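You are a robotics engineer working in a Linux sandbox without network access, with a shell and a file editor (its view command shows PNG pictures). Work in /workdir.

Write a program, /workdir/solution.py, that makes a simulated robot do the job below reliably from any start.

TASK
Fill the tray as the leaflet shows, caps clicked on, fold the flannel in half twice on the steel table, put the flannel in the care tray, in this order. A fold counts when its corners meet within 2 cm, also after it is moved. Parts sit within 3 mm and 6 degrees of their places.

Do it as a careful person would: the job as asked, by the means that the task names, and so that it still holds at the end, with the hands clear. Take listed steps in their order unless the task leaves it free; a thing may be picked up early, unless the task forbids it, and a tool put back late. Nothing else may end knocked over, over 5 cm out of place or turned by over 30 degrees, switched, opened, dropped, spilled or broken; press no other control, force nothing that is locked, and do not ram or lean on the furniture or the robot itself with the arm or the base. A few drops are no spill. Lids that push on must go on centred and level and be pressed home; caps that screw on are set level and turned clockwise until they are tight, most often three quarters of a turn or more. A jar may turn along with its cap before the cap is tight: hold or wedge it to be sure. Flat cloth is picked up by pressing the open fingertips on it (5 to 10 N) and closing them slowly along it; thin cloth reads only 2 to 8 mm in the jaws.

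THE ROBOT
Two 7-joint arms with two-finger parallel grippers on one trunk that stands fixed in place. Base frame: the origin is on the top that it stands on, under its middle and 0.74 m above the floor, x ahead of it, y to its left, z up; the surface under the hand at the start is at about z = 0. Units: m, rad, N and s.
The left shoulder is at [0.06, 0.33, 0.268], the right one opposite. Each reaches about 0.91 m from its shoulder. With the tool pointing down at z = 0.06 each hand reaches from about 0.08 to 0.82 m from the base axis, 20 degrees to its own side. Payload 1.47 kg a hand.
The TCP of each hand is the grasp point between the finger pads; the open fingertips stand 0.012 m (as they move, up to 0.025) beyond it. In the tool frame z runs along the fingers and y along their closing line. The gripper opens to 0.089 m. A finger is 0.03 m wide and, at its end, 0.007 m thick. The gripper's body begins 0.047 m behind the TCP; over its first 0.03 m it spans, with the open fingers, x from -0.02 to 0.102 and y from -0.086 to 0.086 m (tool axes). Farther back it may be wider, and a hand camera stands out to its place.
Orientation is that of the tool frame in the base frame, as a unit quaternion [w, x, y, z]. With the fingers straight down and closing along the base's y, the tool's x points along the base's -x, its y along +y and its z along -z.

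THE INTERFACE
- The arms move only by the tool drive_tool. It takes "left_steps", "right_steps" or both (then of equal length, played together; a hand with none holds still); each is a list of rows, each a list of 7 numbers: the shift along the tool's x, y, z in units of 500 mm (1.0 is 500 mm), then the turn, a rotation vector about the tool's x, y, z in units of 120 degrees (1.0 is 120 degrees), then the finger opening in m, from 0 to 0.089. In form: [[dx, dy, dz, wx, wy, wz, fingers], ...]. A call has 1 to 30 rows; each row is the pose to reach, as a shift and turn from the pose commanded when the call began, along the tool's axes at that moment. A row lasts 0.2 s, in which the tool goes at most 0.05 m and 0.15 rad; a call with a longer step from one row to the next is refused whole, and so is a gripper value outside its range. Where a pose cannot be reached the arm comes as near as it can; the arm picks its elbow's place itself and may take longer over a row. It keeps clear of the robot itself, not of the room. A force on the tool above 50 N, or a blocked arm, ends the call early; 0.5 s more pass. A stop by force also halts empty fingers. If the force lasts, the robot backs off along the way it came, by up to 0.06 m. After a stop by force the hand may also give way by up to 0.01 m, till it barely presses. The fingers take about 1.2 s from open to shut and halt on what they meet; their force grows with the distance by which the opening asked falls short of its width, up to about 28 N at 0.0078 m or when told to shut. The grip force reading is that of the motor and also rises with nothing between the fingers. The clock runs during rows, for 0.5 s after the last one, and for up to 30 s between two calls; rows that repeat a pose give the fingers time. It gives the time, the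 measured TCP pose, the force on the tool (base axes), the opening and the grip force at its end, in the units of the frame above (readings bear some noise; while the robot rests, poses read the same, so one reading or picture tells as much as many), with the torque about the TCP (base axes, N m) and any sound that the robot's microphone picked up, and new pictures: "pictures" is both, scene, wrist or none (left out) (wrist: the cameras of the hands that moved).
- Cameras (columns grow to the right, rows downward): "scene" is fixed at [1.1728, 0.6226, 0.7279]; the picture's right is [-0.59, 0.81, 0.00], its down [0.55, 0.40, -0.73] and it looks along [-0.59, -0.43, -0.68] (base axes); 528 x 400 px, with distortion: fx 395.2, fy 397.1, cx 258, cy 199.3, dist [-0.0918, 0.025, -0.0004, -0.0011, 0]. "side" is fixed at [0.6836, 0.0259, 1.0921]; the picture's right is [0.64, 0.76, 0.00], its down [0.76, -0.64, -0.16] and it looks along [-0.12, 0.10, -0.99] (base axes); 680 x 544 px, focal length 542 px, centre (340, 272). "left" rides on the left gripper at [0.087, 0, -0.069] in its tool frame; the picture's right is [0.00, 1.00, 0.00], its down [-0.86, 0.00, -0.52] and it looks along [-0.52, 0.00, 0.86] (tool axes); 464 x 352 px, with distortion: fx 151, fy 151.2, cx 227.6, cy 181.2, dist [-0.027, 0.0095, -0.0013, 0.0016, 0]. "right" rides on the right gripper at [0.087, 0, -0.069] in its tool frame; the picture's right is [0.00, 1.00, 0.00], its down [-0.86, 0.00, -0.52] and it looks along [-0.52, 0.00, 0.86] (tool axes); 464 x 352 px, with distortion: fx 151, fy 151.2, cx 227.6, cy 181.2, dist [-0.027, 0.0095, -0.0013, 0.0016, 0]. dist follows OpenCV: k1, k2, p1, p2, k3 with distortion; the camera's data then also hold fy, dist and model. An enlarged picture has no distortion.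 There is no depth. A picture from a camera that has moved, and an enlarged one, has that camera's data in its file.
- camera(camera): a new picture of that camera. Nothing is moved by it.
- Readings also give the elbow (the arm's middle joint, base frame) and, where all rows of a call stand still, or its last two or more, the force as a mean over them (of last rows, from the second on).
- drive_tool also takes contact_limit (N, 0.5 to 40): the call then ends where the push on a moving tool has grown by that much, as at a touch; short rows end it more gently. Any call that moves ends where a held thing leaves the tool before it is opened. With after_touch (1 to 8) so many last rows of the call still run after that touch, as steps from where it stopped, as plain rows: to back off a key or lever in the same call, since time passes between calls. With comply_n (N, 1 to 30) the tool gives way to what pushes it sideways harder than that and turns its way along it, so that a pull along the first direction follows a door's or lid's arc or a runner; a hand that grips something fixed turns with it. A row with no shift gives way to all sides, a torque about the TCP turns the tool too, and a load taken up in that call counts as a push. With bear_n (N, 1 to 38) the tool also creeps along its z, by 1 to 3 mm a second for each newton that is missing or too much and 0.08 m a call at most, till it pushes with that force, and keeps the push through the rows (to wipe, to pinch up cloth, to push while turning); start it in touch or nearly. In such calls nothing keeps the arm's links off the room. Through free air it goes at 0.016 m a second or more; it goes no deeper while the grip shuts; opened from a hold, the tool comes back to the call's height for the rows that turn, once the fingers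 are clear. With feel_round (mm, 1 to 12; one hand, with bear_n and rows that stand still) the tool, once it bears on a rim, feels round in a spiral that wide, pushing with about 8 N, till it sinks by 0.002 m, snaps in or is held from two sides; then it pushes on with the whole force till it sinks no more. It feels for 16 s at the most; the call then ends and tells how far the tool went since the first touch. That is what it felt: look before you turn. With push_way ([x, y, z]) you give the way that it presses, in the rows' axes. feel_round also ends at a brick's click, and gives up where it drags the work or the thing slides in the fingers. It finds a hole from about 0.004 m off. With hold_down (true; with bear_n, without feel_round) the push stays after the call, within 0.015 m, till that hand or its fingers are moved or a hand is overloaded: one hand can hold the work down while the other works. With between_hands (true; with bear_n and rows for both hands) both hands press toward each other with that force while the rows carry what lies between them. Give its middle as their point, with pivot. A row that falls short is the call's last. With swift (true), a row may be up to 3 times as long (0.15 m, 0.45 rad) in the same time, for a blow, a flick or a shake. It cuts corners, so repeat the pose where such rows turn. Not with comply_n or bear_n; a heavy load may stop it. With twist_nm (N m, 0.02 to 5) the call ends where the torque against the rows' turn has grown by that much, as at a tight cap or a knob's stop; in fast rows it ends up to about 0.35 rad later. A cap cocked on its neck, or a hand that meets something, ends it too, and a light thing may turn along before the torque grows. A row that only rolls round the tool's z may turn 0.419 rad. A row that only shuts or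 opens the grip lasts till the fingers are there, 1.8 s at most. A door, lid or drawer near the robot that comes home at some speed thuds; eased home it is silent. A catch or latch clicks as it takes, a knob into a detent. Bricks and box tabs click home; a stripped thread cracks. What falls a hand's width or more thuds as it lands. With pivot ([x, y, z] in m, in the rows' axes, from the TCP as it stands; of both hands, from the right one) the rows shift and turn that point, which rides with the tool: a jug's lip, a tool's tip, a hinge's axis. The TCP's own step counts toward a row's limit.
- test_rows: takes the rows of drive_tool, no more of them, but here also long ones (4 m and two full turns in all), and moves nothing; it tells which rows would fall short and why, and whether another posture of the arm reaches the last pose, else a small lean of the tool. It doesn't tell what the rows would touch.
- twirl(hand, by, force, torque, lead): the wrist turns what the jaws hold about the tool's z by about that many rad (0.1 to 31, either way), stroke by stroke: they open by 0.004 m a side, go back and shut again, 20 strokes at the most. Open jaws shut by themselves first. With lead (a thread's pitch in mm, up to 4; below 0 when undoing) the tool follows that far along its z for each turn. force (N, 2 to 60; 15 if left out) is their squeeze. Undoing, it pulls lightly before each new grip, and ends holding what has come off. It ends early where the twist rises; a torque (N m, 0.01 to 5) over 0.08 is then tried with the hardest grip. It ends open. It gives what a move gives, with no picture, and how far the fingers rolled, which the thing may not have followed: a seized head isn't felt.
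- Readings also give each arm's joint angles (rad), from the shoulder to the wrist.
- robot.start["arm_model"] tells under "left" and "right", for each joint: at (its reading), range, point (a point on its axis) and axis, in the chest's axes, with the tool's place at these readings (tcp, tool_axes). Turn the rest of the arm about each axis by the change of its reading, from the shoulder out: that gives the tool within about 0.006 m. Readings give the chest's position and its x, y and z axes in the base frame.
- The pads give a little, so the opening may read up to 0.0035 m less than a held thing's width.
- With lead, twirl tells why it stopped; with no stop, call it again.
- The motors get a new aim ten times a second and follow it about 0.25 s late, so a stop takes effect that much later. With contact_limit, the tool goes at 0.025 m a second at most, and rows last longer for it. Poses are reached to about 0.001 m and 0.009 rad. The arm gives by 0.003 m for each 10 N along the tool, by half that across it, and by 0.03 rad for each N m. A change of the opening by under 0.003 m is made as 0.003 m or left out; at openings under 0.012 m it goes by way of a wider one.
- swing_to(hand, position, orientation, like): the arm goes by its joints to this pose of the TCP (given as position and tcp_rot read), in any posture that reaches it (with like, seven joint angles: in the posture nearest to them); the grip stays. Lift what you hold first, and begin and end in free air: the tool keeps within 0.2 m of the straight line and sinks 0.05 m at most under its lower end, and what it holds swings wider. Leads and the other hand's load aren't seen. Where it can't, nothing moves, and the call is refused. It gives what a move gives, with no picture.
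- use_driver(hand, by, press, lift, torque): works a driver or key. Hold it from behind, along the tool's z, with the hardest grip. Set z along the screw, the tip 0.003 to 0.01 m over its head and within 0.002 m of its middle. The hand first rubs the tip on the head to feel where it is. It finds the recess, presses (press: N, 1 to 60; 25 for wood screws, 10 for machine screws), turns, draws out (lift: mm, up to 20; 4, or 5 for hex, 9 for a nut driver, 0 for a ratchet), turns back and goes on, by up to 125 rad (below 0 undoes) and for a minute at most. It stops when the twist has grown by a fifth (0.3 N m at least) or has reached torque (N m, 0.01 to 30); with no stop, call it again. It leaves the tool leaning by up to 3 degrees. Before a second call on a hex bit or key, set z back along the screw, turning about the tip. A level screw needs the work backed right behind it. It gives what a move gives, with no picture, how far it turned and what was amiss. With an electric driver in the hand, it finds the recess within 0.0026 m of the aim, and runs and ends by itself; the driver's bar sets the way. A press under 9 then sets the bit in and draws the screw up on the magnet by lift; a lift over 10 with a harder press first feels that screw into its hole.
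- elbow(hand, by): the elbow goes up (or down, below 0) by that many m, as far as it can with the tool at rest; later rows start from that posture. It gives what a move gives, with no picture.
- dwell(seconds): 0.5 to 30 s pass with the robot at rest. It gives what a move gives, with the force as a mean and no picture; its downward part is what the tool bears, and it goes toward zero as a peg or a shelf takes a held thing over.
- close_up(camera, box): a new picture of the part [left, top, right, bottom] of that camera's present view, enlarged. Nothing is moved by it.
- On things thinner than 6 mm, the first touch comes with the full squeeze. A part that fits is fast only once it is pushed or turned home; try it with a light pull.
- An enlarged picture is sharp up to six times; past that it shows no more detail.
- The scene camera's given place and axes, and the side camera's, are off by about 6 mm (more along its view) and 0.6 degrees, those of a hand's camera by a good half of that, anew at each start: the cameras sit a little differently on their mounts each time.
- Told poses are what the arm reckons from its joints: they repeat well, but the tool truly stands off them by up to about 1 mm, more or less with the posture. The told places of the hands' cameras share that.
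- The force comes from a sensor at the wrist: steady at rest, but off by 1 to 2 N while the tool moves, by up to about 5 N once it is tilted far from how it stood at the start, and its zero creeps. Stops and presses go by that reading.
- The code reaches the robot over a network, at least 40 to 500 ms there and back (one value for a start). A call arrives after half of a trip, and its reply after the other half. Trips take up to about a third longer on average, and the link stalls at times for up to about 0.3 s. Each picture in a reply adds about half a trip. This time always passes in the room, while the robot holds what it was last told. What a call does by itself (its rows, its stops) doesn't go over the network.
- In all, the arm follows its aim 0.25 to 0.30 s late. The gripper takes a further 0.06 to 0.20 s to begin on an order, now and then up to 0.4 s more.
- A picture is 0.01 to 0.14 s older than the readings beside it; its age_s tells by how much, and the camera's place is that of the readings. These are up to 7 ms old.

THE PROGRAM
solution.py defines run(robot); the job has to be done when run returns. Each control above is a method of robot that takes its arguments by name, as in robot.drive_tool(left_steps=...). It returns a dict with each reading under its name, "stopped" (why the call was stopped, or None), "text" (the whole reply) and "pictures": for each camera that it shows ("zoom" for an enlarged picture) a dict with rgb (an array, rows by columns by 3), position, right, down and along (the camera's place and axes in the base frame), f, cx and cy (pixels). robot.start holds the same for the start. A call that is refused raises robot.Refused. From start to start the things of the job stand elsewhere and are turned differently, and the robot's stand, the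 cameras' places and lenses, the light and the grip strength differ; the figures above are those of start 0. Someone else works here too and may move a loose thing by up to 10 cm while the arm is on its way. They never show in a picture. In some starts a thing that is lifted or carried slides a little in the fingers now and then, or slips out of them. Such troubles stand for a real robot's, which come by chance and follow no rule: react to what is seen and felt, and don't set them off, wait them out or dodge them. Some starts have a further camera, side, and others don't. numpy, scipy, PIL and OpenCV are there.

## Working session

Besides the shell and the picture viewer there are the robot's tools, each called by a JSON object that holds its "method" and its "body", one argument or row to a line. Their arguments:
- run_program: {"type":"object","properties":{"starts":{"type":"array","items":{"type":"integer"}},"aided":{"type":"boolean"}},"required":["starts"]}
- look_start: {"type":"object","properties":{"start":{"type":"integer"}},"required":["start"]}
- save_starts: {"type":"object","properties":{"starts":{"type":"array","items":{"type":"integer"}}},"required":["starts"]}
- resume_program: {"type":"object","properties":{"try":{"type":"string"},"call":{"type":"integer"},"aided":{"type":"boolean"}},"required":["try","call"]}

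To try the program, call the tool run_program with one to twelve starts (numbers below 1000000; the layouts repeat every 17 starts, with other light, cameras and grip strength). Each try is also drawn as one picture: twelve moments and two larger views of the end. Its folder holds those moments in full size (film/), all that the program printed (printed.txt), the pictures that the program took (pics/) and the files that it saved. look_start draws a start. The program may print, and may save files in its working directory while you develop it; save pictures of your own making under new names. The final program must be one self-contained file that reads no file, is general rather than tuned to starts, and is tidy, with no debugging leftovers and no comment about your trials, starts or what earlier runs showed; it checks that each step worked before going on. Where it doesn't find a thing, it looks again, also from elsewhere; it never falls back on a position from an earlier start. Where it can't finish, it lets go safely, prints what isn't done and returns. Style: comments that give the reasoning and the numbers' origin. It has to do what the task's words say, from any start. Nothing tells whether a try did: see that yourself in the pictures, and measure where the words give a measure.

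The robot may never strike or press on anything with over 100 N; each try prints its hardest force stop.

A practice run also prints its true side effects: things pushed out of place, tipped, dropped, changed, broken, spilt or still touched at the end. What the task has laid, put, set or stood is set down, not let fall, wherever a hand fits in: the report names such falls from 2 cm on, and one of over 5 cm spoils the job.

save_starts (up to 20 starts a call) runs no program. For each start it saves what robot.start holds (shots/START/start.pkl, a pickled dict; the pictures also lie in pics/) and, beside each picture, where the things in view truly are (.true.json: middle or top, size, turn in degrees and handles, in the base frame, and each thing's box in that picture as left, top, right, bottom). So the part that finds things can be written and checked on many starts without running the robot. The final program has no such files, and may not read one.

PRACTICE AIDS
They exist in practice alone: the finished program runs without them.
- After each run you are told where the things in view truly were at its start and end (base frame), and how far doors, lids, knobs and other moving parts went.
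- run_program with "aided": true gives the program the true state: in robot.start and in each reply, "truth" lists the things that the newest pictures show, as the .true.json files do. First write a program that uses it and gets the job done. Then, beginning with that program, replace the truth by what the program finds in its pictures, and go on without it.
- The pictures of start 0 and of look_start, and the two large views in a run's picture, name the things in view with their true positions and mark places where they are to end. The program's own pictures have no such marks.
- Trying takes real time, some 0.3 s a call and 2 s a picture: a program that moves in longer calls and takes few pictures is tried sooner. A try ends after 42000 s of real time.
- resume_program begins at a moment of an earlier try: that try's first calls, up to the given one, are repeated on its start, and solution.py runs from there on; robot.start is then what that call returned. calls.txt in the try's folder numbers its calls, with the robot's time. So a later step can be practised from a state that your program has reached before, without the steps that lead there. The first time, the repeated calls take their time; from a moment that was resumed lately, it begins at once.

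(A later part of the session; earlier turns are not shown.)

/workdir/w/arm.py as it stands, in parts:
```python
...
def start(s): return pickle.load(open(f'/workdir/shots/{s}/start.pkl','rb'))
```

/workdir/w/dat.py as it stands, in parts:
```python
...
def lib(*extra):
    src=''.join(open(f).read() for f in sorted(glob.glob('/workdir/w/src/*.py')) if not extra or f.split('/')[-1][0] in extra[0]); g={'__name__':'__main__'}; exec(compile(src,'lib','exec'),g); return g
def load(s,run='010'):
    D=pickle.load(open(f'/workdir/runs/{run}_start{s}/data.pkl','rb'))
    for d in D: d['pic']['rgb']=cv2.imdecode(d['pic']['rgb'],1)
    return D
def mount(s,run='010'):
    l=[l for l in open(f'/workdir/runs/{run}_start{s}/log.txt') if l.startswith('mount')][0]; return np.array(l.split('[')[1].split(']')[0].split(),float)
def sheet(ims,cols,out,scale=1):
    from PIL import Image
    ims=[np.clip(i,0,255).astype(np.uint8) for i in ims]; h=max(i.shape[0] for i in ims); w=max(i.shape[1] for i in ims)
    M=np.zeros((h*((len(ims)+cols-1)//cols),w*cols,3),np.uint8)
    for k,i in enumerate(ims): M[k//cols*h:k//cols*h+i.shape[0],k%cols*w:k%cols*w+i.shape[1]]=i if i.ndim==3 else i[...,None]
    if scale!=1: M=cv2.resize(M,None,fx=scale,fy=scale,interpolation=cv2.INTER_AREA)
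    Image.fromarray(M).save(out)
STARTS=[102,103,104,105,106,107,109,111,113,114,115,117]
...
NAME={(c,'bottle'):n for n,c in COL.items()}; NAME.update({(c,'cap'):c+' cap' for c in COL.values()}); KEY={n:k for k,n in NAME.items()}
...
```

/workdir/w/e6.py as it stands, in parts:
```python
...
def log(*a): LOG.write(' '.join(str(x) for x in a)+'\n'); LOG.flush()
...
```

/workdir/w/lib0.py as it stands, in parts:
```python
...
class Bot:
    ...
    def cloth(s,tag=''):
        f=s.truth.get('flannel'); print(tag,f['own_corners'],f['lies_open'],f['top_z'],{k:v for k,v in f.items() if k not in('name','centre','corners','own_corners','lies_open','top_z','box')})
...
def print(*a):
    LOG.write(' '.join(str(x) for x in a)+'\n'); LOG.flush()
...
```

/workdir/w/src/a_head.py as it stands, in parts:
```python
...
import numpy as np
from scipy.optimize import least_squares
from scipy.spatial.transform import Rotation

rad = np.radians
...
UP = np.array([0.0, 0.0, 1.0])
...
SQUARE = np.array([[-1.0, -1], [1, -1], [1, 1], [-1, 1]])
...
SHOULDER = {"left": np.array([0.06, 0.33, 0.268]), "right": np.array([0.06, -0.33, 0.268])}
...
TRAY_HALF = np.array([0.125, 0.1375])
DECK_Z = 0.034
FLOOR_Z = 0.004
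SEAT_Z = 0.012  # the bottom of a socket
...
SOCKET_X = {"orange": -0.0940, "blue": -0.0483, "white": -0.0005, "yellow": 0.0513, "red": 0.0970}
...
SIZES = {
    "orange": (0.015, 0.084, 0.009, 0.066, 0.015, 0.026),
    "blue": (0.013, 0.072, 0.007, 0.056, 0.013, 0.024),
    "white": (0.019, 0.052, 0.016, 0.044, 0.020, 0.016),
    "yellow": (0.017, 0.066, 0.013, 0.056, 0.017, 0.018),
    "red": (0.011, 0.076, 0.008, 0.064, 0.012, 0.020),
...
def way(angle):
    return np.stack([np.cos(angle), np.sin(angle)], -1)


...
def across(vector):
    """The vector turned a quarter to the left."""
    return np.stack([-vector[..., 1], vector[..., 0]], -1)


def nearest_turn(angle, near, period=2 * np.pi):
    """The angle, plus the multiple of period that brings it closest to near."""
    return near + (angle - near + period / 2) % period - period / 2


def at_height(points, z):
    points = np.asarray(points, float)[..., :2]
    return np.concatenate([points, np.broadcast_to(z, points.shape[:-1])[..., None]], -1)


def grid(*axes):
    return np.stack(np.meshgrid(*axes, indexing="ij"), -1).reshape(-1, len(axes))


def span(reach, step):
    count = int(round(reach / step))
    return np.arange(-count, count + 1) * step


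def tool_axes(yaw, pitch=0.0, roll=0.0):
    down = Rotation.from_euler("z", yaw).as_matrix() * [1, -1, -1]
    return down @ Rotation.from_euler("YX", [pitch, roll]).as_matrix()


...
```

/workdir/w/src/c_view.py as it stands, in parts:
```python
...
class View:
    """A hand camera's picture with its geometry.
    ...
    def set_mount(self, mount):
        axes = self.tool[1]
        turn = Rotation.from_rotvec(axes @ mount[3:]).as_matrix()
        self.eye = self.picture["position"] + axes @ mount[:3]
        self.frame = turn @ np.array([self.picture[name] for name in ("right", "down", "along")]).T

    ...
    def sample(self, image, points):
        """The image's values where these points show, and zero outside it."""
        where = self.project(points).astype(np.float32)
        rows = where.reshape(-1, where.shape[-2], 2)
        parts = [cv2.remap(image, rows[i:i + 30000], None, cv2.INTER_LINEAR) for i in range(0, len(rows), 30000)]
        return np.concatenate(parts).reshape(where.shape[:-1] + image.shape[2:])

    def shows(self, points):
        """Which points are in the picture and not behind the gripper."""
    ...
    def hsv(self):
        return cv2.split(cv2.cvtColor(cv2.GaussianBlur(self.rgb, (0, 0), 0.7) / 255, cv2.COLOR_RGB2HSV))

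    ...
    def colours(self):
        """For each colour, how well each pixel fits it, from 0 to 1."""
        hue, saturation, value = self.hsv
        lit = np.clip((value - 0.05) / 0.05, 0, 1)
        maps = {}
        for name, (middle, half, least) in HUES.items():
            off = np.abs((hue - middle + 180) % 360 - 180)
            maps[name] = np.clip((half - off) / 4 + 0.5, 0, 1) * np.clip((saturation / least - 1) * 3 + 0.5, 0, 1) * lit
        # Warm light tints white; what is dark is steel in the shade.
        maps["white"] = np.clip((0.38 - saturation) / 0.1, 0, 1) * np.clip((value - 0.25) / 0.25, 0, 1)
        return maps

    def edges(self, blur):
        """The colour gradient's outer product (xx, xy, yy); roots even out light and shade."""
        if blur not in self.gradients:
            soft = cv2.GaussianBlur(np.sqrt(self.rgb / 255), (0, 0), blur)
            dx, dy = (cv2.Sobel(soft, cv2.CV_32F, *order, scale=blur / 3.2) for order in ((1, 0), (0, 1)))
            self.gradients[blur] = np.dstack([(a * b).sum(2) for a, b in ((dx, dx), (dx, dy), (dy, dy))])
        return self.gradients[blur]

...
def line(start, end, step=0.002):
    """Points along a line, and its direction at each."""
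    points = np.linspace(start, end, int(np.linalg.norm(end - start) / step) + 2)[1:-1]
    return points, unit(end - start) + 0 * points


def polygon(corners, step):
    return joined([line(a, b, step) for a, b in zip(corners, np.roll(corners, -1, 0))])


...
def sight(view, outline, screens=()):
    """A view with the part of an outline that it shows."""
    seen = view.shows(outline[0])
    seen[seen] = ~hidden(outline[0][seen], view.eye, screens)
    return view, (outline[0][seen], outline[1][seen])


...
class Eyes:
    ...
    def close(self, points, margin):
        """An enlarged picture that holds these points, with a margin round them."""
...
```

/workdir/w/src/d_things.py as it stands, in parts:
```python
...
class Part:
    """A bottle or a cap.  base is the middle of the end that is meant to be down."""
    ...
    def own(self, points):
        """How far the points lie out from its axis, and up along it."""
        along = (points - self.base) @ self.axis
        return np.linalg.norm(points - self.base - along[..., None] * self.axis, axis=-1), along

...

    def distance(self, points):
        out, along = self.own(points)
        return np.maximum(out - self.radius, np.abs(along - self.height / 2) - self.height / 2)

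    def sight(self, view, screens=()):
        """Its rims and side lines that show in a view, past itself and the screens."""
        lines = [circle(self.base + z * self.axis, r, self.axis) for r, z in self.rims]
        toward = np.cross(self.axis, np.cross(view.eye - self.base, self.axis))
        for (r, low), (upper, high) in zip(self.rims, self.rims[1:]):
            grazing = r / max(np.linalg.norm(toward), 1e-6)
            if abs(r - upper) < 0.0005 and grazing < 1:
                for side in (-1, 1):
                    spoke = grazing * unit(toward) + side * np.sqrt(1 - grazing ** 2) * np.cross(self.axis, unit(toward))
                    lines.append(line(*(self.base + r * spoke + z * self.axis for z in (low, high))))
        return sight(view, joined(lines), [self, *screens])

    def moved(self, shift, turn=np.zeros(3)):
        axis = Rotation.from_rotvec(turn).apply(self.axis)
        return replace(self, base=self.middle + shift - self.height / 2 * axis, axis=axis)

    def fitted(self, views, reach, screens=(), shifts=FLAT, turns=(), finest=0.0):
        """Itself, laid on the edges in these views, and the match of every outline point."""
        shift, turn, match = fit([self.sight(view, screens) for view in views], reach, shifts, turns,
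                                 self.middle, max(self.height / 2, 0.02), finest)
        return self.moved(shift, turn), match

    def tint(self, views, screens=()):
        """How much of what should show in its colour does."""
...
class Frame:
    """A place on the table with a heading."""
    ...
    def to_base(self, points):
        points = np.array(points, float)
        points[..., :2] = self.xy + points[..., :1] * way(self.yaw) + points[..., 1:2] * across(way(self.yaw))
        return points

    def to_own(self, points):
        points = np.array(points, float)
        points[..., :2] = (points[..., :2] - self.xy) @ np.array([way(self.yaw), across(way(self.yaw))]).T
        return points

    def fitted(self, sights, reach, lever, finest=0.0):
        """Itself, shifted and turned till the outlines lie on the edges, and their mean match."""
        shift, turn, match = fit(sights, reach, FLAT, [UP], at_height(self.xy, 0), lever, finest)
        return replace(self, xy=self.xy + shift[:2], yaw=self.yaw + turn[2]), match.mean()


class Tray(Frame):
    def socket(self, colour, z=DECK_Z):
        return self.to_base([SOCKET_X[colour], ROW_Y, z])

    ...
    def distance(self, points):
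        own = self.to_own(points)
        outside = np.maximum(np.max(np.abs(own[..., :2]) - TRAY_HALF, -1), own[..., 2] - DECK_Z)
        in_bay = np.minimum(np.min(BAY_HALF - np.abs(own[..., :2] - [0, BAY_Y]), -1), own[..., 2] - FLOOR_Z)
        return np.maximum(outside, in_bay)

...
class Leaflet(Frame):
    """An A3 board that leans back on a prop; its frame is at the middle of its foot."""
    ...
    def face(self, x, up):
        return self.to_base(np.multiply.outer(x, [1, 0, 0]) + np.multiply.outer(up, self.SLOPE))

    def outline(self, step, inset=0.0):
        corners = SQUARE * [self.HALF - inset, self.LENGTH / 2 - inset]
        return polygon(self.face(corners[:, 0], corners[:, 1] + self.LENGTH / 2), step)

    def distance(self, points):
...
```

```bash
cd /workdir && python3 - <<'E'
s=open('/workdir/w/src/c_view.py').read()
s=s.replace("""        # Warm light tints white; what is dark is steel in the shade.
        maps["white"] = np.clip((0.38 - saturation) / 0.1, 0, 1) * np.clip((value - 0.25) / 0.25, 0, 1)
""","""        # Warm light tints white, and the steel is a darker white.
        maps["white"] = np.clip((0.4 - saturation) / 0.1, 0, 1) * value
""")
open('/workdir/w/src/c_view.py','w').write(s)
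s=open('/workdir/w/src/a_head.py').read()
s=s.replace("DECK_Z = 0.034\n","DECK_Z = 0.035  # with the rings on it\n").replace("from scipy.optimize","from scipy.ndimage import gaussian_filter, maximum_filter\nfrom scipy.optimize")
open('/workdir/w/src/a_head.py','w').write(s)
E
cat > w/src/d_tscene.py <<'E'

# ---------------------------------------------------------------- finding the things

CELL = 0.004
AREA = np.stack(np.meshgrid(np.arange(-0.1, 1.1, CELL), np.arange(-0.45, 0.9, CELL), indexing="ij"), -1)


def overhead(views, colour, z):
    """A map of AREA at a height: how well the views that show a cell see this colour there."""
    points = at_height(AREA, z)
    shown = np.array([view.shows(points) for view in views])
    values = np.array([view.sample(view.colours[colour], points) for view in views])
    return (values * shown).sum(0) / np.maximum(shown.sum(0), 1)


class Scene:
    """What is known of the things on the table."""

    def __init__(self):
        self.table = self.tray = self.leaflet = None
        self.parts = {}

    def others(self, *parts):
        return [other for name, other in self.parts.items() if name not in map(str, parts)]

    def find_table(self, views):
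        """The table's free edge, which runs at about 45 degrees to the robot's right; y points inward."""
        options = []
        for yaw in rad(45) + span(rad(15), rad(1)):
            edge = Frame(-0.4 * across(way(yaw)), yaw)
            outline = line(*edge.to_base([[-0.1, 0, 0], [0.9, 0, 0]]), 0.01)
            offsets = np.outer(span(0.2, 0.002), at_height(across(way(yaw)), 0))
            # The floor's joints also are straight, but only the edge is in the same place from everywhere.
            scores = sum(view.match(outline, offsets[:, None], 0.005).mean(1) for view in views)
            options.append((scores.max(), Frame(edge.xy + offsets[scores.argmax(), :2], yaw)))
        self.table = max(options, key=lambda option: option[0])[1]

    def find_leaflet(self, views):
        """The leaflet is brighter than what lies round it, all along its outline."""
        places = grid(np.arange(0.1, 0.7, 0.015), np.arange(0.1, 0.8, 0.015), [0])
        options = []
        for yaw in self.table.yaw + span(rad(45), rad(3)):
            board = Leaflet(np.zeros(2), yaw)
            inner, outer = (board.outline(0.04, inset)[0] + places[:, None] for inset in (0.011, -0.014))
            scores = 0
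            for view in views:
                bright = np.log(view.hsv[2] + 0.02)
                paper, beside = (np.mean(view.sample(bright, points) * view.shows(points), 1) for points in (inner, outer))
                scores += paper - beside
            options.append((scores.max(), Leaflet(places[scores.argmax(), :2], yaw)))
        board = max(options, key=lambda option: option[0])[1]
        self.leaflet, match = board.fitted([sight(view, board.outline(0.01)) for view in views], 0.02, 0.2)
        return match

    def find_tray(self, views):
        """The tray is a green square with no green round it; the rings tell which way it faces."""
        green = overhead(views, "green", DECK_Z / 2).astype(np.float32)
        cells = grid(span(0.22, CELL), span(0.22, CELL))
        options = []
        for yaw in rad(np.arange(0, 90, 3)):
            out = np.abs(Frame(np.zeros(2), yaw).to_own(cells)).max(1).reshape(int(len(cells) ** 0.5), -1)
            scores = cv2.filter2D(green, -1, np.select([out < 0.128, out < 0.155], [1.0, -1.5]))
            options.append((scores.max(), AREA.reshape(-1, 2)[scores.argmax()], yaw))
        _, xy, yaw = max(options, key=lambda option: option[0])
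        trays = [Tray(xy, yaw + rad(turn)) for turn in (0, 90, 180, 270)]
        fits = [tray.fitted([sight(view, tray.outline()) for view in views], 0.03, 0.15) for tray in trays]
        self.tray, match = max(fits, key=lambda option: option[1])
        return match

    def ground(self, xy):
        """The height of what a thing would lie on here."""
        depth = self.tray.distance(at_height(xy, np.array([0.0, 0.02])[:, None]).reshape(2, -1)[:, :3])
        return np.select([depth[1] < 0, depth[0] < 0], [DECK_Z, FLOOR_Z])

    def spots(self, part, views):
        """The likeliest places for a part: blobs of its colour on the table, clear of the leaflet."""
        colour = overhead(views, part.colour, min(part.height / 2, 0.02))
        blobs = gaussian_filter(colour, 0.008 / CELL) - gaussian_filter(colour, 0.025 / CELL)
        x, y = np.moveaxis(self.leaflet.to_own(AREA), -1, 0)
        free = ((np.abs(x) > Leaflet.HALF) | (y < 0)) & (self.table.to_own(AREA)[..., 1] > 0)
        free &= np.linalg.norm(AREA - SHOULDER["left"][:2], axis=-1) < 0.95
        peaks = free & (blobs == maximum_filter(blobs, 5)) & (blobs > 0.02)
        return AREA[peaks][np.argsort(-blobs[peaks])[:14 if part.colour == "white" else 5]]

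    def guesses(self, part, xy, fallen):
        """The ways that a part can stand or lie at a place."""
        foot = at_height(xy, self.ground(xy))
        axes = [UP, *([-UP] * (part.kind == "cap")), *at_height(way(rad(np.arange(0, 360, 20))), 0)] if fallen else [UP]
        return [replace(part, axis=axis, base=foot - part.height / 2 * axis
                        + (part.height / 2 if axis[2] else part.radius) * UP) for axis in axes]

    def find_part(self, part, views, spots, fallen):
        """The best guess for a part at these spots, and how sure it is (0 to about 0.5)."""
        others, options = self.others(part), [(part, 0.0)]
        for xy in spots:
            for guess in self.guesses(part, xy, fallen):
                guess, match = guess.fitted(views, 0.018, finest=0.002)
                if all(other.distance(guess.middle) > 0.004 for other in others):
                    options.append((guess, match.sum() / (len(match) + 40) * min(1.0, guess.tint(views) / 0.5)))
        return sorted(options, key=lambda option: -option[1])
E
sed -i 's/        depth = self.tray.distance(at_height(xy, np.array(\[0.0, 0.02\])\[:, None\]).reshape(2, -1)\[:, :3\])/        low, high = self.tray.distance(np.array([[*xy, 0.0], [*xy, 0.02]]))/; s/        return np.select(\[depth\[1\] < 0, depth\[0\] < 0\], \[DECK_Z, FLOOR_Z\])/        return DECK_Z if high < 0 else FLOOR_Z if low < 0 else 0.0/' w/src/d_tscene.py
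cat > w/t4.py <<'E'
import sys,time,collections; sys.path.insert(0,'/workdir/w')
from dat import *
g=lib('abcd'); globals().update({k:v for k,v in g.items() if k!='__name__'})
for s in [int(a) for a in sys.argv[1:]] or STARTS:
    D=load(s); m=mount(s); T=D[8]['truth']; V=[View(d['pic'],(*d['tool'],d['w']),np.zeros(6)) for d in D[:9]]; sc=Scene(); t0=time.time()
    sc.find_table(V[::3]); t1=time.time(); q1=sc.find_leaflet(V[::3]); t2=time.time(); q2=sc.find_tray(V); t3=time.time()
    t=T['leaflet']; L=Leaflet(np.array(t['centre'][:2])-.0965*across(way(rad(t['yaw']))),rad(t['yaw'])); t=T['care tray']
    print(s,'table %.1f %.3f'%(np.degrees(sc.table.yaw),sc.table.to_own([0.,0])[1]),'leaf',1000*L.to_own(sc.leaflet.xy),'%.1f q %.2f'%(np.degrees(sc.leaflet.yaw-L.yaw),q1),'tray',1000*(sc.tray.xy-t['centre'][:2]),'%.1f q %.2f'%(np.degrees(nearest_turn(sc.tray.yaw-rad(t['yaw']),0)),q2),'t %.1f %.1f %.1f'%(t1-t0,t2-t1,t3-t2))
    for v in V: v.set_mount(m)
    out=[]
    for k in ('bottle','cap'):
        for c in SOCKET_X:
            p=Part(c,k); o=sc.find_part(p,V,sc.spots(p,V),False); sc.parts[str(p)]=o[0][0]; e=1000*np.linalg.norm(o[0][0].middle-T[NAME[c,k]]['centre'])
            nx=[q for x,q in o if np.linalg.norm(x.base-o[0][0].base)>.02][0]; out.append('%s%.0f %.2f/%.2f'%(c[0],e,o[0][1],nx))
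    print('   ',' '.join(out),'t %.1f'%(time.time()-t3))
E
python3 w/t4.py
```

```text
102 table 45.0 0.506 leaf [3.89 1.63] 0.6 q 0.57 tray [4.88 0.5 ] -0.2 q 0.49 t 0.2 2.3 2.3
    o1 0.37/0.18 b2 0.30/0.16 w2 0.41/0.26 y1 0.37/0.29 r1 0.37/0.05 o3 0.39/0.19 b2 0.33/0.16 w2 0.59/0.19 y1 0.47/0.32 r1 0.37/0.16 t 3.1
103 table 38.0 0.210 leaf [3.42 2.34] -0.3 q 0.65 tray [3.69 0.13] -0.2 q 0.47 t 0.2 2.2 2.5
    o306 0.15/0.10 b1 0.36/0.11 w1 0.35/0.18 y1 0.44/0.18 r1 0.40/0.02 o976 0.20/0.14 b2 0.35/0.27 w827 0.14/0.13 y344 0.39/0.08 r299 0.03/0.01 t 3.0
104 table 45.0 0.426 leaf [-148.68   94.03] -27.5 q 0.18 tray [-1.56  2.63] -0.1 q 0.48 t 0.2 2.3 2.4
    o1 0.37/0.17 b1 0.26/0.11 w2 0.38/0.26 y1 0.35/0.14 r1 0.33/0.08 o0 0.37/0.26 b2 0.30/0.18 w1 0.53/0.19 y1 0.45/0.39 r0 0.35/0.09 t 3.5
105 table 45.0 0.430 leaf [-1.38 -2.37] 0.4 q 0.58 tray [ 0.94 -2.94] 0.1 q 0.42 t 0.2 2.2 2.3
    o2 0.39/0.23 b2 0.23/0.19 w2 0.37/0.18 y1 0.42/0.12 r2 0.37/0.10 o1 0.41/0.24 b2 0.32/0.18 w1 0.49/0.18 y2 0.43/0.09 r2 0.35/0.16 t 2.9
106 table 45.0 0.530 leaf [ 3.41 -3.44] 0.9 q 0.56 tray [ 6.44 -1.81] 0.6 q 0.43 t 0.2 2.2 2.3
    o1 0.34/0.17 b3 0.21/0.10 w1 0.38/0.23 y1 0.43/0.32 r2 0.37/0.07 o2 0.39/0.31 b1 0.31/0.10 w3 0.55/0.20 y3 0.49/0.36 r2 0.34/0.20 t 3.1
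107 table 45.0 0.500 leaf [2.93 4.38] -0.1 q 0.61 tray [0.5  2.25] -0.4 q 0.46 t 0.2 2.2 2.2
    o1 0.32/0.17 b1 0.30/0.13 w1 0.39/0.23 y2 0.38/0.26 r1 0.31/0.12 o2 0.42/0.20 b2 0.27/0.12 w1 0.53/0.19 y289 0.45/0.40 r352 0.34/0.29 t 3.1
109 table 45.0 0.224 leaf [0.45 4.62] -0.2 q 0.50 tray [0.31 2.31] 0.2 q 0.45 t 0.2 2.2 2.1Traceback (most recent call last):
  File "/workdir/w/t4.py", line 14, in <module>
    nx=[q for x,q in o if np.linalg.norm(x.base-o[0][0].base)>.02][0]; out.append('%s%.0f %.2f/%.2f'%(c[0],e,o[0][1],nx))
       ~~~~~~~~~~~~~~~~~~~~~~~~~~~~~~~~~~~~~~~~~~~~~~~~~~~~~~~~~~~^^^
IndexError: list index out of range
```

```bash
cd /workdir && python3 - <<'E'
s=open('/workdir/w/src/d_tscene.py').read()
a=s.index("    def find_table"); b=s.index("    def find_tray")
s=s[:a]+'''    def find_table(self, views):
        """The table's free edge, about 45 degrees to the robot's right: smooth steel meets the speckled floor."""
        options = []
        grains = [np.log(cv2.blur(view.edges(1)[..., ::2].sum(2), (3, 3)) + 1e-6) for view in views]
        for yaw in rad(45) + span(rad(15), rad(1)):
            edge = Frame(-0.4 * across(way(yaw)), yaw)
            offsets = np.outer(span(0.2, 0.003), across(way(yaw)))
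            inner, outer = (edge.to_base(grid(np.arange(0, 0.9, 0.015), side * np.array([0.006, 0.012, 0.02]), [0]))
                            + at_height(offsets, 0)[:, None] for side in (1, -1))
            scores = sum(contrast(view, grain, outer, inner, 1.5) for view, grain in zip(views, grains))
            options.append((scores.max(), Frame(edge.xy + offsets[scores.argmax()], yaw)))
        self.table = max(options, key=lambda option: option[0])[1]

    def find_leaflet(self, views):
        """The leaflet is brighter than what lies round it, all along its outline."""
        places = grid(np.arange(0.1, 0.7, 0.015), np.arange(0.1, 0.8, 0.015), [0])
        options = []
        for yaw in self.table.yaw + span(rad(45), rad(3)):
            points, tangents = Leaflet(np.zeros(2), yaw).outline(0.04)
            inward = np.cross(np.cross(tangents[0], tangents[len(points) // 2 - 1]), tangents)
            inner, outer = (points + places[:, None] + depth * inward for depth in (0.011, -0.014))
            scores = sum(contrast(view, np.log(view.hsv[2] + 0.02), inner, outer, 0.4) for view in views)
            options.append((scores.max(), Leaflet(places[scores.argmax(), :2], yaw)))
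        board = max(options, key=lambda option: option[0])[1]
        self.leaflet, match = board.fitted([sight(view, board.outline(0.01)) for view in views], 0.02, 0.2)
        return match

'''+s[b:]
s=s.replace('''class Scene:''','''def contrast(view, image, more, less, limit):
    """By how much the image is higher at some points than at their partners, counted up to a limit."""
    rise = np.clip(view.sample(image, more) - view.sample(image, less), -limit, limit)
    return np.mean(rise * view.shows(more) * view.shows(less), -1)


class Scene:''')
s=s.replace("min(1.0, guess.tint(views) / 0.5)","guess.tint(views)")
open('/workdir/w/src/d_tscene.py','w').write(s)
s=open('/workdir/w/src/d_things.py').read()
s=s.replace('''    def outline(self, step, inset=0.0):
        corners = SQUARE * [self.HALF - inset, self.LENGTH / 2 - inset]
        return polygon(self.face(corners[:, 0], corners[:, 1] + self.LENGTH / 2), step)
''','''    def outline(self, step):
        return polygon(self.face(SQUARE[:, 0] * self.HALF, (SQUARE[:, 1] > 0) * self.LENGTH), step)
''')
open('/workdir/w/src/d_things.py','w').write(s)
s=open('/workdir/w/t4.py').read()
s=s.replace("nx=[q for x,q in o if np.linalg.norm(x.base-o[0][0].base)>.02][0]; out.append('%s%.0f %.2f/%.2f'%(c[0],e,o[0][1],nx))","x,nx=([(x,q) for x,q in o if np.linalg.norm(x.base-o[0][0].base)>.02]+[(p,0)])[0]; near=min((np.linalg.norm(x.base[:2]-t['centre'][:2]),n) for n,t in T.items() if n in KEY); out.append('%s%.0f %.2f/%.2f%s'%(c[0],e,o[0][1],nx,'' if nx<.17 else '(T)' if x.base[2]>0 else '(%s)'%''.join(w[0] for w in KEY[near[1]]) if near[0]<.03 else '(?)'))")
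open('/workdir/w/t4.py','w').write(s)
E
python3 w/t4.py 102 103 104 105 106 107 > /tmp/a & python3 w/t4.py 109 111 113 114 115 117 > /tmp/b; wait; cat /tmp/a /tmp/b
```

```text
102 table 45.0 0.424 leaf [3.89 1.63] 0.6 q 0.57 tray [4.88 0.5 ] -0.2 q 0.49 t 0.9 2.3 3.6
    o1 0.33/0.09 b2 0.15/0.08 w2 0.24/0.17 y1 0.25/0.15 r1 0.23/0.03 o3 0.38/0.14 b2 0.23/0.08 w2 0.47/0.16 y1 0.45/0.16 r1 0.35/0.08 t 3.0
103 table 45.0 0.424 leaf [3.42 2.34] -0.4 q 0.65 tray [3.69 0.13] -0.2 q 0.47 t 0.8 2.2 3.5
    o1 0.33/0.05 b1 0.20/0.06 w1 0.18/0.14 y1 0.35/0.09 r1 0.21/0.10 o3 0.11/0.10 b2 0.30/0.14 w1 0.42/0.17 y2 0.44/0.22(T) r0 0.32/0.01 t 3.1
104 table 45.0 0.418 leaf [-0.53  5.4 ] 0.1 q 0.50 tray [-1.56  2.63] -0.1 q 0.48 t 0.8 2.3 3.6
    o1 0.28/0.10 b1 0.13/0.06 w2 0.19/0.13 y1 0.27/0.07 r1 0.20/0.04 o0 0.36/0.13 b2 0.25/0.09 w1 0.31/0.11 y1 0.44/0.25(T) r0 0.32/0.05 t 3.1
105 table 45.0 0.421 leaf [-1.38 -2.37] 0.4 q 0.58 tray [ 0.94 -2.94] 0.1 q 0.42 t 0.8 2.3 3.0
    o2 0.34/0.13 b2 0.11/0.10 w2 0.20/0.11 y1 0.33/0.06 r2 0.28/0.05 o1 0.40/0.15 b2 0.22/0.09 w1 0.33/0.13 y2 0.41/0.04 r2 0.33/0.08 t 3.1
106 table 45.0 0.475 leaf [ 3.41 -3.44] 0.9 q 0.56 tray [ 6.44 -1.81] 0.6 q 0.43 t 0.9 2.2 3.9
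    o1 0.27/0.08 b3 0.10/0.05 w1 0.19/0.14 y1 0.21/0.20(yc) r2 0.18/0.04 o2 0.36/0.16 b1 0.23/0.05 w3 0.40/0.16 y3 0.47/0.18(T) r2 0.32/0.10 t 3.0
107 table 44.0 0.409 leaf [2.93 4.38] -0.0 q 0.60 tray [0.5  2.25] -0.4 q 0.46 t 0.8 2.2 3.5
    o1 0.23/0.08 b1 0.15/0.07 w1 0.25/0.17(wc) y2 0.21/0.15 r1 0.21/0.06 o2 0.41/0.17 b2 0.13/0.06 w1 0.44/0.17(?) y1 0.38/0.33(T) r1 0.26/0.17 t 3.1
109 table 45.0 0.418 leaf [0.45 4.62] -0.2 q 0.50 tray [0.31 2.31] 0.2 q 0.45 t 0.9 2.2 3.5
    o2 0.23/0.19(?) b2 0.10/0.08 w2 0.19/0.15 y1 0.30/0.13 r1 0.26/0.03 o1 0.39/0.20(?) b1 0.20/0.07 w2 0.32/0.13 y3 0.49/0.22(T) r1 0.36/0.08 t 3.1
111 table 44.0 0.466 leaf [6.85 3.98] 1.0 q 0.64 tray [4.5  5.44] 0.2 q 0.45 t 0.8 2.2 3.2
    o2 0.33/0.07 b2 0.22/0.10 w360 0.24/0.24(wb) y1 0.29/0.08 r2 0.17/0.07 o2 0.41/0.09 b4 0.29/0.06 w363 0.19/0.18(?) y1 0.41/0.16 r2 0.31/0.04 t 3.1
113 table 45.0 0.493 leaf [-1.23  4.74] -0.3 q 0.63 tray [-2.5   1.75] 0.1 q 0.47 t 0.8 2.2 2.9
    o2 0.24/0.09 b2 0.17/0.11 w2 0.20/0.15 y2 0.25/0.10 r1 0.10/0.01 o0 0.36/0.11 b0 0.29/0.10 w3 0.37/0.18(?) y1 0.42/0.11 r4 0.27/0.07 t 3.5
114 table 45.0 0.418 leaf [-5.35 -0.98] -0.1 q 0.64 tray [-2.19 -2.25] -0.1 q 0.47 t 0.8 2.2 3.6
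    o2 0.28/0.11 b1 0.15/0.09 w2 0.22/0.19(wc) y1 0.32/0.12 r2 0.24/0.08 o1 0.34/0.10 b0 0.25/0.09 w1 0.40/0.18(?) y1 0.47/0.17 r1 0.32/0.07 t 3.5
115 table 45.0 0.517 leaf [ 0.94 -2.49] 0.0 q 0.58 tray [ 4.31 -0.62] 0.0 q 0.41 t 0.9 2.2 3.6
    o0 0.31/0.12 b0 0.16/0.05 w2 0.24/0.20(wc) y1 0.29/0.20(yc) r1 0.22/0.02 o0 0.38/0.17 b1 0.23/0.09 w1 0.40/0.19(?) y1 0.46/0.30(T) r0 0.33/0.02 t 3.1
117 table 45.0 0.418 leaf [0.02 7.68] -0.1 q 0.61 tray [-1.37  4.06] -0.0 q 0.47 t 0.8 2.2 3.6
    o1 0.32/0.09 b2 0.15/0.06 w1 0.23/0.14 y2 0.34/0.16 r1 0.25/0.07 o1 0.36/0.10 b1 0.25/0.07 w2 0.37/0.16 y2 0.40/0.16 r1 0.34/0.10 t 3.2
```

```bash
cd /workdir && cat > w/t5.py <<'E'
import sys,time,collections; sys.path.insert(0,'/workdir/w')
from dat import *
g=lib('abcd'); globals().update({k:v for k,v in g.items() if k!='__name__'})
ims=[]
D=load(103); ims+=[d['pic']['rgb'] for d in D if d.get('part')=='orange cap']+[D[1]['pic']['rgb']]
for s in (113,111):
    D=load(s); v=View(D[0]['pic'],(*D[0]['tool'],.089),np.zeros(6)); ims+=[v.rgb]
    ims.append(np.dstack([128+400*np.log((v.rgb[...,0]+3)/(v.rgb[...,2]+3))]*3))
sheet(ims,3,'w/m1.png')
E
python3 w/t5.py
```

```text
(no output)
```

View /workdir/w/m1.png

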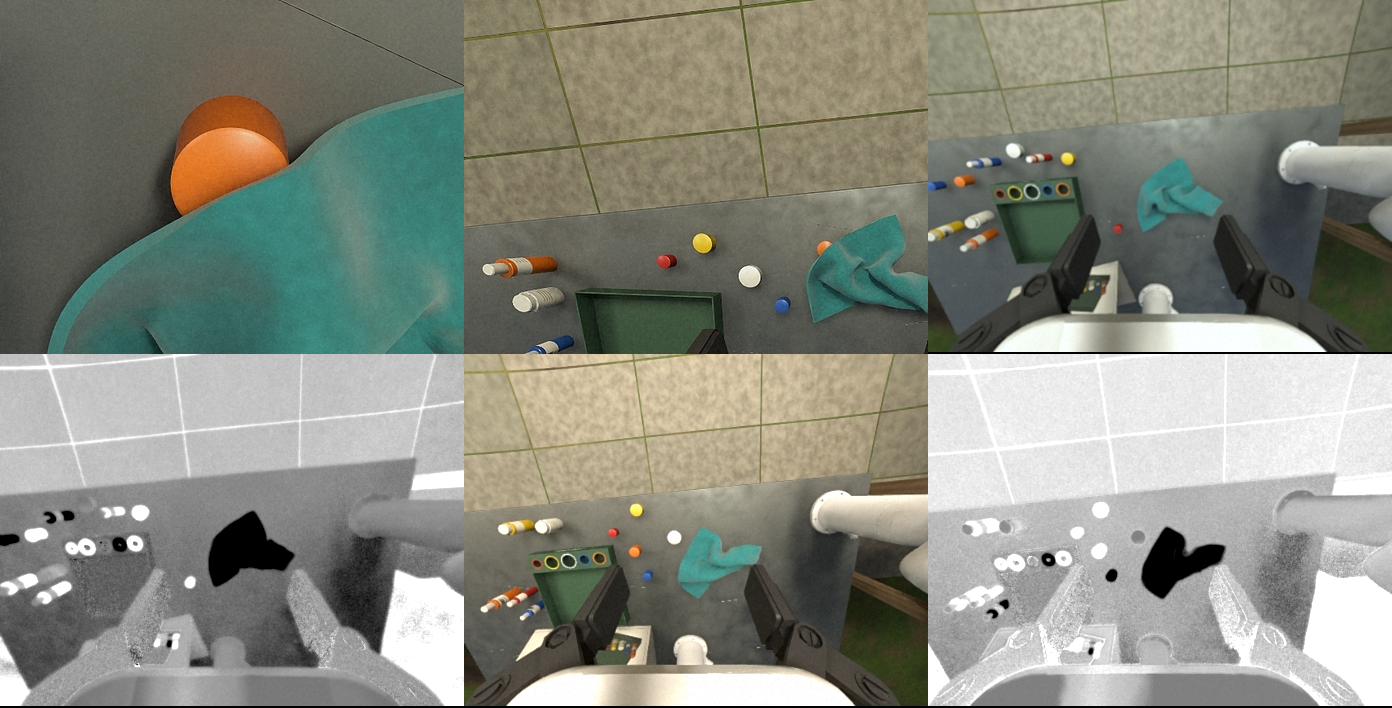

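```bash
cd /workdir && python3 - <<'E'
import pickle,numpy as np
s=pickle.load(open('/workdir/shots/2/start.pkl','rb')); print(np.round(s['arm_model']['left']['range'],2).tolist())
E
cat > w/src/d_tscene.py <<'E'

# ---------------------------------------------------------------- finding the things

CELL = 0.004
AREA = np.stack(np.meshgrid(np.arange(-0.1, 1.1, CELL), np.arange(-0.45, 0.9, CELL), indexing="ij"), -1)


def overhead(views, colour, points):
    """How well the views that show each point see this colour there."""
    shown = np.array([view.shows(points) for view in views])
    values = np.array([view.sample(view.colours[colour], points) for view in views])
    return (values * shown).sum(0) / np.maximum(shown.sum(0), 1)


def contrast(view, image, more, less, limit):
    """By how much the image is higher at some points than at their partners, counted up to a limit."""
    rise = np.clip(view.sample(image, more) - view.sample(image, less), -limit, limit)
    return np.mean(rise * view.shows(more) * view.shows(less), -1)


def best(options):
    """Of (score, thing) pairs, the pair with the highest score."""
    return max(options, key=lambda option: option[0])


class Scene:
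    """What is known of the things on the table."""

    def __init__(self):
        self.table = self.tray = self.leaflet = self.cloth = None
        self.loose = {}  # by name, the parts that were found and are still to be placed
        self.placed = []  # the parts in the tray

    def seat(self, part):
        """The part as it is to stand in the tray."""
        shoulder = SIZES[part.colour][3] if part.kind == "cap" else 0
        return replace(part, base=self.tray.socket(part.colour, SEAT_Z + shoulder), axis=UP)

    def others(self, *parts):
        everything = [*self.loose.values(), *map(self.seat, self.placed)]
        return [other for other in everything if str(other) not in map(str, parts)]

    def off_cloth(self, points):
        return self.cloth.query(points[..., :2], distance_upper_bound=0.1)[0] - CELL

    def room(self, points, others, mind_cloth=True):
        """The least gap between these points and the things; level tops may come four times as close."""
        gaps = [4 * points[:, 2], self.tray.distance(points), self.leaflet.distance(points) - 0.02]
        gaps += [other.distance(points) for other in others]
        if mind_cloth:
            gaps.append(np.maximum(self.off_cloth(points), points[:, 2] - 0.06))
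        return np.min(gaps)

    def ground(self, xy):
        """The height of what a thing would lie on here."""
        low, high = self.tray.distance(np.array([[*xy, 0.0], [*xy, 0.02]]))
        return DECK_Z if high < 0 else FLOOR_Z if low < 0 else 0.0

    def find_table(self, views):
        """The table's free edge, about 45 degrees to the robot's right; the floor is yellower than the steel."""
        options = []
        warmths = [np.log((view.rgb[..., 0] + 3) / (view.rgb[..., 2] + 3)) for view in views]
        for yaw in rad(45) + span(rad(15), rad(0.5)):
            edges = np.outer(span(0.2, 0.002) - 0.4, across(way(yaw)))
            inner, outer = (Frame(np.zeros(2), yaw).to_base(grid(np.arange(0, 0.9, 0.01), [side], [0]))
                            + at_height(edges, 0)[:, None] for side in (0.006, -0.006))
            scores = sum(contrast(view, warmth, outer, inner, 0.2) for view, warmth in zip(views, warmths))
            options.append((scores.max(), Frame(edges[scores.argmax()], yaw)))
        self.table = best(options)[1]

    def find_leaflet(self, views):
        """The leaflet is brighter than what lies round it, all along its outline."""
        places = grid(np.arange(0.1, 0.7, 0.015), np.arange(0.1, 0.8, 0.015), [0])
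        options = []
        for yaw in self.table.yaw + span(rad(45), rad(3)):
            points, tangents = Leaflet(np.zeros(2), yaw).outline(0.04)
            inward = np.cross(np.cross(tangents[0], tangents[-1]), -tangents)
            inner, outer = (points + places[:, None] + depth * inward for depth in (0.011, -0.014))
            scores = sum(contrast(view, np.log(view.hsv[2] + 0.02), inner, outer, 0.4) for view in views)
            options.append((scores.max(), Leaflet(places[scores.argmax(), :2], yaw)))
        board = best(options)[1]
        match, self.leaflet = board.fitted([sight(view, board.outline(0.01)) for view in views], 0.02, 0.2)
        return match > 0.3

    def find_tray(self, views):
        """The tray is a green square with no green round it; its outline tells which way it faces."""
        green = overhead(views, "green", at_height(AREA, DECK_Z / 2)).astype(np.float32)
        cells = grid(span(0.22, CELL), span(0.22, CELL))
        options = []
        for yaw in rad(np.arange(0, 90, 3)):
            out = np.abs(Frame(np.zeros(2), yaw).to_own(cells)).max(1).reshape(int(len(cells) ** 0.5), -1)
            scores = cv2.filter2D(green, -1, np.select([out < 0.128, out < 0.155], [1.0, -1.5]))
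            options.append((scores.max(), Tray(AREA.reshape(-1, 2)[scores.argmax()], yaw)))
        square = best(options)[1]
        trays = [replace(square, yaw=square.yaw + rad(turn)) for turn in (0, 90, 180, 270)]
        match, tray = best(tray.fitted([sight(view, tray.outline()) for view in views], 0.03, 0.15) for tray in trays)
        if match > 0.27:
            self.tray = tray
        return match > 0.27

    def find_cloth(self, views):
        teal = opened(overhead(views, "teal", at_height(AREA, 0.02)) > 0.4, 5)
        self.cloth = cKDTree(AREA[teal])

    def spots(self, part, views):
        """The likeliest places for a part: blobs of its colour on the table, clear of the leaflet."""
        colour = overhead(views, part.colour, at_height(AREA, min(part.height / 2, 0.02)))
        blobs = gaussian_filter(colour, 0.008 / CELL) - gaussian_filter(colour, 0.025 / CELL)
        x, y = np.moveaxis(self.leaflet.to_own(AREA), -1, 0)
        free = ((np.abs(x) > Leaflet.HALF) | (y < 0)) & (self.table.to_own(AREA)[..., 1] > 0)
        free &= np.linalg.norm(AREA - SHOULDER["left"][:2], axis=-1) < 0.95
        peaks = free & (blobs == maximum_filter(blobs, 5)) & (blobs > 0.01)
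        return AREA[peaks][np.argsort(-blobs[peaks])[:16 if part.colour == "white" else 5]]

    def guesses(self, part, views, axes):
        """(sureness, part) for each way that it might stand or lie at its likely places."""
        options = []
        for xy in self.spots(part, views):
            # Only what has fallen can be in the tray without having been placed.
            if len(axes) == 1 and self.ground(xy):
                continue
            for axis in axes:
                middle = at_height(xy, self.ground(xy) + (part.height / 2 if axis[2] else part.radius))
                guess = replace(part, axis=axis, base=middle - part.height / 2 * axis)
                match, guess = guess.fitted(views, 0.018, finest=0.002)
                # A few outline points match by chance, so 40 misses are counted in.
                sureness = match.sum() / (len(match) + 40)
                options.append((sureness * min(1.0, guess.tint(views) / 0.45) if sureness > 0.1 else 0.0, guess))
        return options

    def assign(self, options, least, shunned):
        """Take the surest guesses first, for the parts not yet found, where nothing else is."""
        for sureness, guess in sorted(options, key=lambda option: -option[0]):
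            taken = self.others() + [wrong for wrong in shunned if str(wrong) == str(guess)]
            if sureness > least and str(guess) not in self.loose and not any(map(guess.overlaps, taken)):
                self.loose[str(guess)] = guess
E
python3 - <<'E'
import re
def sub(f,*pairs):
    s=open('/workdir/w/src/'+f).read()
    for a,b in pairs:
        assert a in s,(f,a); s=s.replace(a,b)
    open('/workdir/w/src/'+f,'w').write(s)
sub('a_head.py',("from scipy.spatial.transform","from scipy.spatial import cKDTree\nfrom scipy.spatial.transform"),
("def tool_axes(",'''def opened(mask, size):
    """A mask without what is thinner than this many cells."""
    return cv2.morphologyEx(mask.astype(np.uint8), cv2.MORPH_OPEN, np.ones((size, size), np.uint8)) > 0


def tool_axes('''))
sub('d_things.py',("        return self.moved(shift, turn), match\n","        return match, self.moved(shift, turn)\n"),
('"""Itself, laid on the edges in these views, and the match of every outline point."""','"""The match of every outline point, and itself as laid on the edges in these views."""'),
('"""Itself, shifted and turned till the outlines lie on the edges, and their mean match."""','"""The mean match, and itself as shifted and turned till the outlines lie on the edges."""'),
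("        return replace(self, xy=self.xy + shift[:2], yaw=self.yaw + turn[2]), match.mean()","        return match.mean(), replace(self, xy=self.xy + shift[:2], yaw=self.yaw + turn[2])"),
("    def sight(self, view",'''    def overlaps(self, other):
        core = np.linspace(self.base, self.top, 7)[1:-1]
        return other.distance(core).min() < 0.004

    def sight(self, view'''),
("own[..., 2] - DECK_Z)\n        in_bay","4 * (own[..., 2] - DECK_Z))\n        in_bay"),("-1), own[..., 2] - FLOOR_Z)","-1), 4 * (own[..., 2] - FLOOR_Z))"),
("    def distance(self, points):\n        own = self.to_own(points)\n        outside",'    def distance(self, points):\n        """The gap to its walls, or four times the gap to what is level, which may come closer."""\n        own = self.to_own(points)\n        outside'))
E
cat > w/t4.py <<'E'
import sys,time,collections; sys.path.insert(0,'/workdir/w')
from dat import *
g=lib('abcd'); globals().update({k:v for k,v in g.items() if k!='__name__'})
for s in [int(a) for a in sys.argv[1:]] or STARTS:
    D=load(s); m=mount(s); T=D[8]['truth']; V=[View(d['pic'],(*d['tool'],d['w']),np.zeros(6)) for d in D[:9]]; sc=Scene(); t0=time.time()
    sc.find_table(V[::3]); q1=sc.find_leaflet(V[::3]); q2=sc.find_tray(V); t3=time.time()
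    t=T['leaflet']; L=Leaflet(np.array(t['centre'][:2])-.0965*across(way(rad(t['yaw']))),rad(t['yaw'])); t=T['care tray']
    o1='%d table %.1f %.3f'%(s,np.degrees(sc.table.yaw),sc.table.to_own([0.,0])[1])+' leaf %.0f %s tray %.0f %s'%(1000*np.linalg.norm(L.xy-sc.leaflet.xy),q1,1000*np.linalg.norm(sc.tray.xy-t['centre'][:2]),q2)
    for v in V: v.set_mount(m)
    O=[o for k in ('bottle','cap') for c in SOCKET_X for o in sc.guesses(Part(c,k),V,[UP])]; sc.assign(O,.1,[]); out=[]
    for k in ('bottle','cap'):
        for c in SOCKET_X:
            p=sc.loose.get(c+' '+k)
            if not p: out.append('NONE'); continue
            nx=max([0]+[q for q,x in O if str(x)==str(p) and not any(map(x.overlaps,sc.others()))])
            out.append('%s%.0f %.0f/%.0f'%(c[0],1000*np.linalg.norm(p.middle-T[NAME[c,k]]['centre']),100*[q for q,x in O if x is p][0],100*nx))
    print(o1,' '.join(out),'t %.0f %.0f'%(t3-t0,time.time()-t3))
E
python3 w/t4.py 102 103 104 105 106 107 > /tmp/a & python3 w/t4.py 109 111 113 114 115 117 > /tmp/b; wait; cat /tmp/a /tmp/b
```

```text
[[-3.05, 3.05], [-2.02, 2.06], [-3.05, 3.05], [-0.05, 3.16], [-3.05, 3.05], [-1.66, 3.11], [-3.05, 3.05]]
102 table 45.0 0.432 leaf 4 True tray 5 True o1 37/20 b2 34/0 w2 41/18 y1 37/0 r1 37/6 o3 39/21 b2 33/0 w2 59/19 y1 47/11 r1 37/0 t 7 3
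103 table 45.5 0.438 leaf 4 True tray 4 True o1 39/11 b1 36/4 w1 39/20 y1 44/10 r1 40/0 o3 24/23 b2 35/5 w1 57/21 y2 46/8 r0 36/1 t 7 3
104 table 45.0 0.426 leaf 5 True tray 3 True o1 37/0 b1 29/4 w2 42/14 y1 35/2 r1 33/0 o0 37/0 b2 30/15 w1 53/19 y1 45/6 r0 35/1 t 6 2
105 table 45.0 0.430 leaf 3 True tray 3 True o2 39/23 b2 25/0 w2 37/17 y1 42/8 r2 37/11 o1 41/24 b2 32/0 w1 49/18 y2 43/10 r2 35/0 t 7 3
106 table 45.5 0.488 leaf 5 True tray 7 True o1 34/19 b3 23/0 w1 41/17 y1 43/0 r2 41/0 o2 39/21 b1 31/1 w3 55/20 y3 49/0 r2 34/6 t 7 3
107 table 45.0 0.428 leaf 5 True tray 2 True o1 32/18 b1 32/0 w1 39/16 y2 38/0 r1 31/0 o2 42/21 b2 29/3 w1 53/19 y1 40/0 r1 29/3 t 7 3
109 table 45.0 0.428 leaf 5 True tray 2 True o2 36/24 b2 22/0 w2 41/17 y1 40/0 r1 37/6 o1 40/24 b1 29/0 w2 53/19 y3 49/0 r1 37/2 t 6 3
111 table 45.0 0.380 leaf 8 True tray 7 True o2 39/14 b2 38/0 w2 43/19 y1 39/0 r2 38/0 o2 42/20 b4 35/0 w3 58/21 y1 44/0 r2 33/0 t 6 3
113 table 45.0 0.426 leaf 5 True tray 3 True o2 39/2 b2 34/0 w2 42/19 y2 37/8 r1 23/3 o0 39/15 b0 35/3 w3 49/21 y1 44/11 r4 28/2 t 5 3
114 table 45.0 0.426 leaf 5 True tray 3 True o2 40/14 b1 34/1 w2 40/16 y1 41/9 r2 38/1 o1 36/16 b0 38/7 w1 50/21 y1 51/13 r1 35/3 t 5 4
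115 table 45.0 0.480 leaf 3 True tray 4 True o0 39/23 b0 34/3 w2 43/17 y1 38/1 r1 35/7 o0 40/13 b1 35/1 w1 51/21 y1 48/2 r0 36/3 t 6 3
117 table 45.5 0.430 leaf 8 True tray 4 True o1 39/19 b2 34/0 w1 40/19 y2 45/3 r1 37/5 o1 39/23 b1 34/0 w2 49/19 y2 43/4 r1 35/2 t 6 3
```

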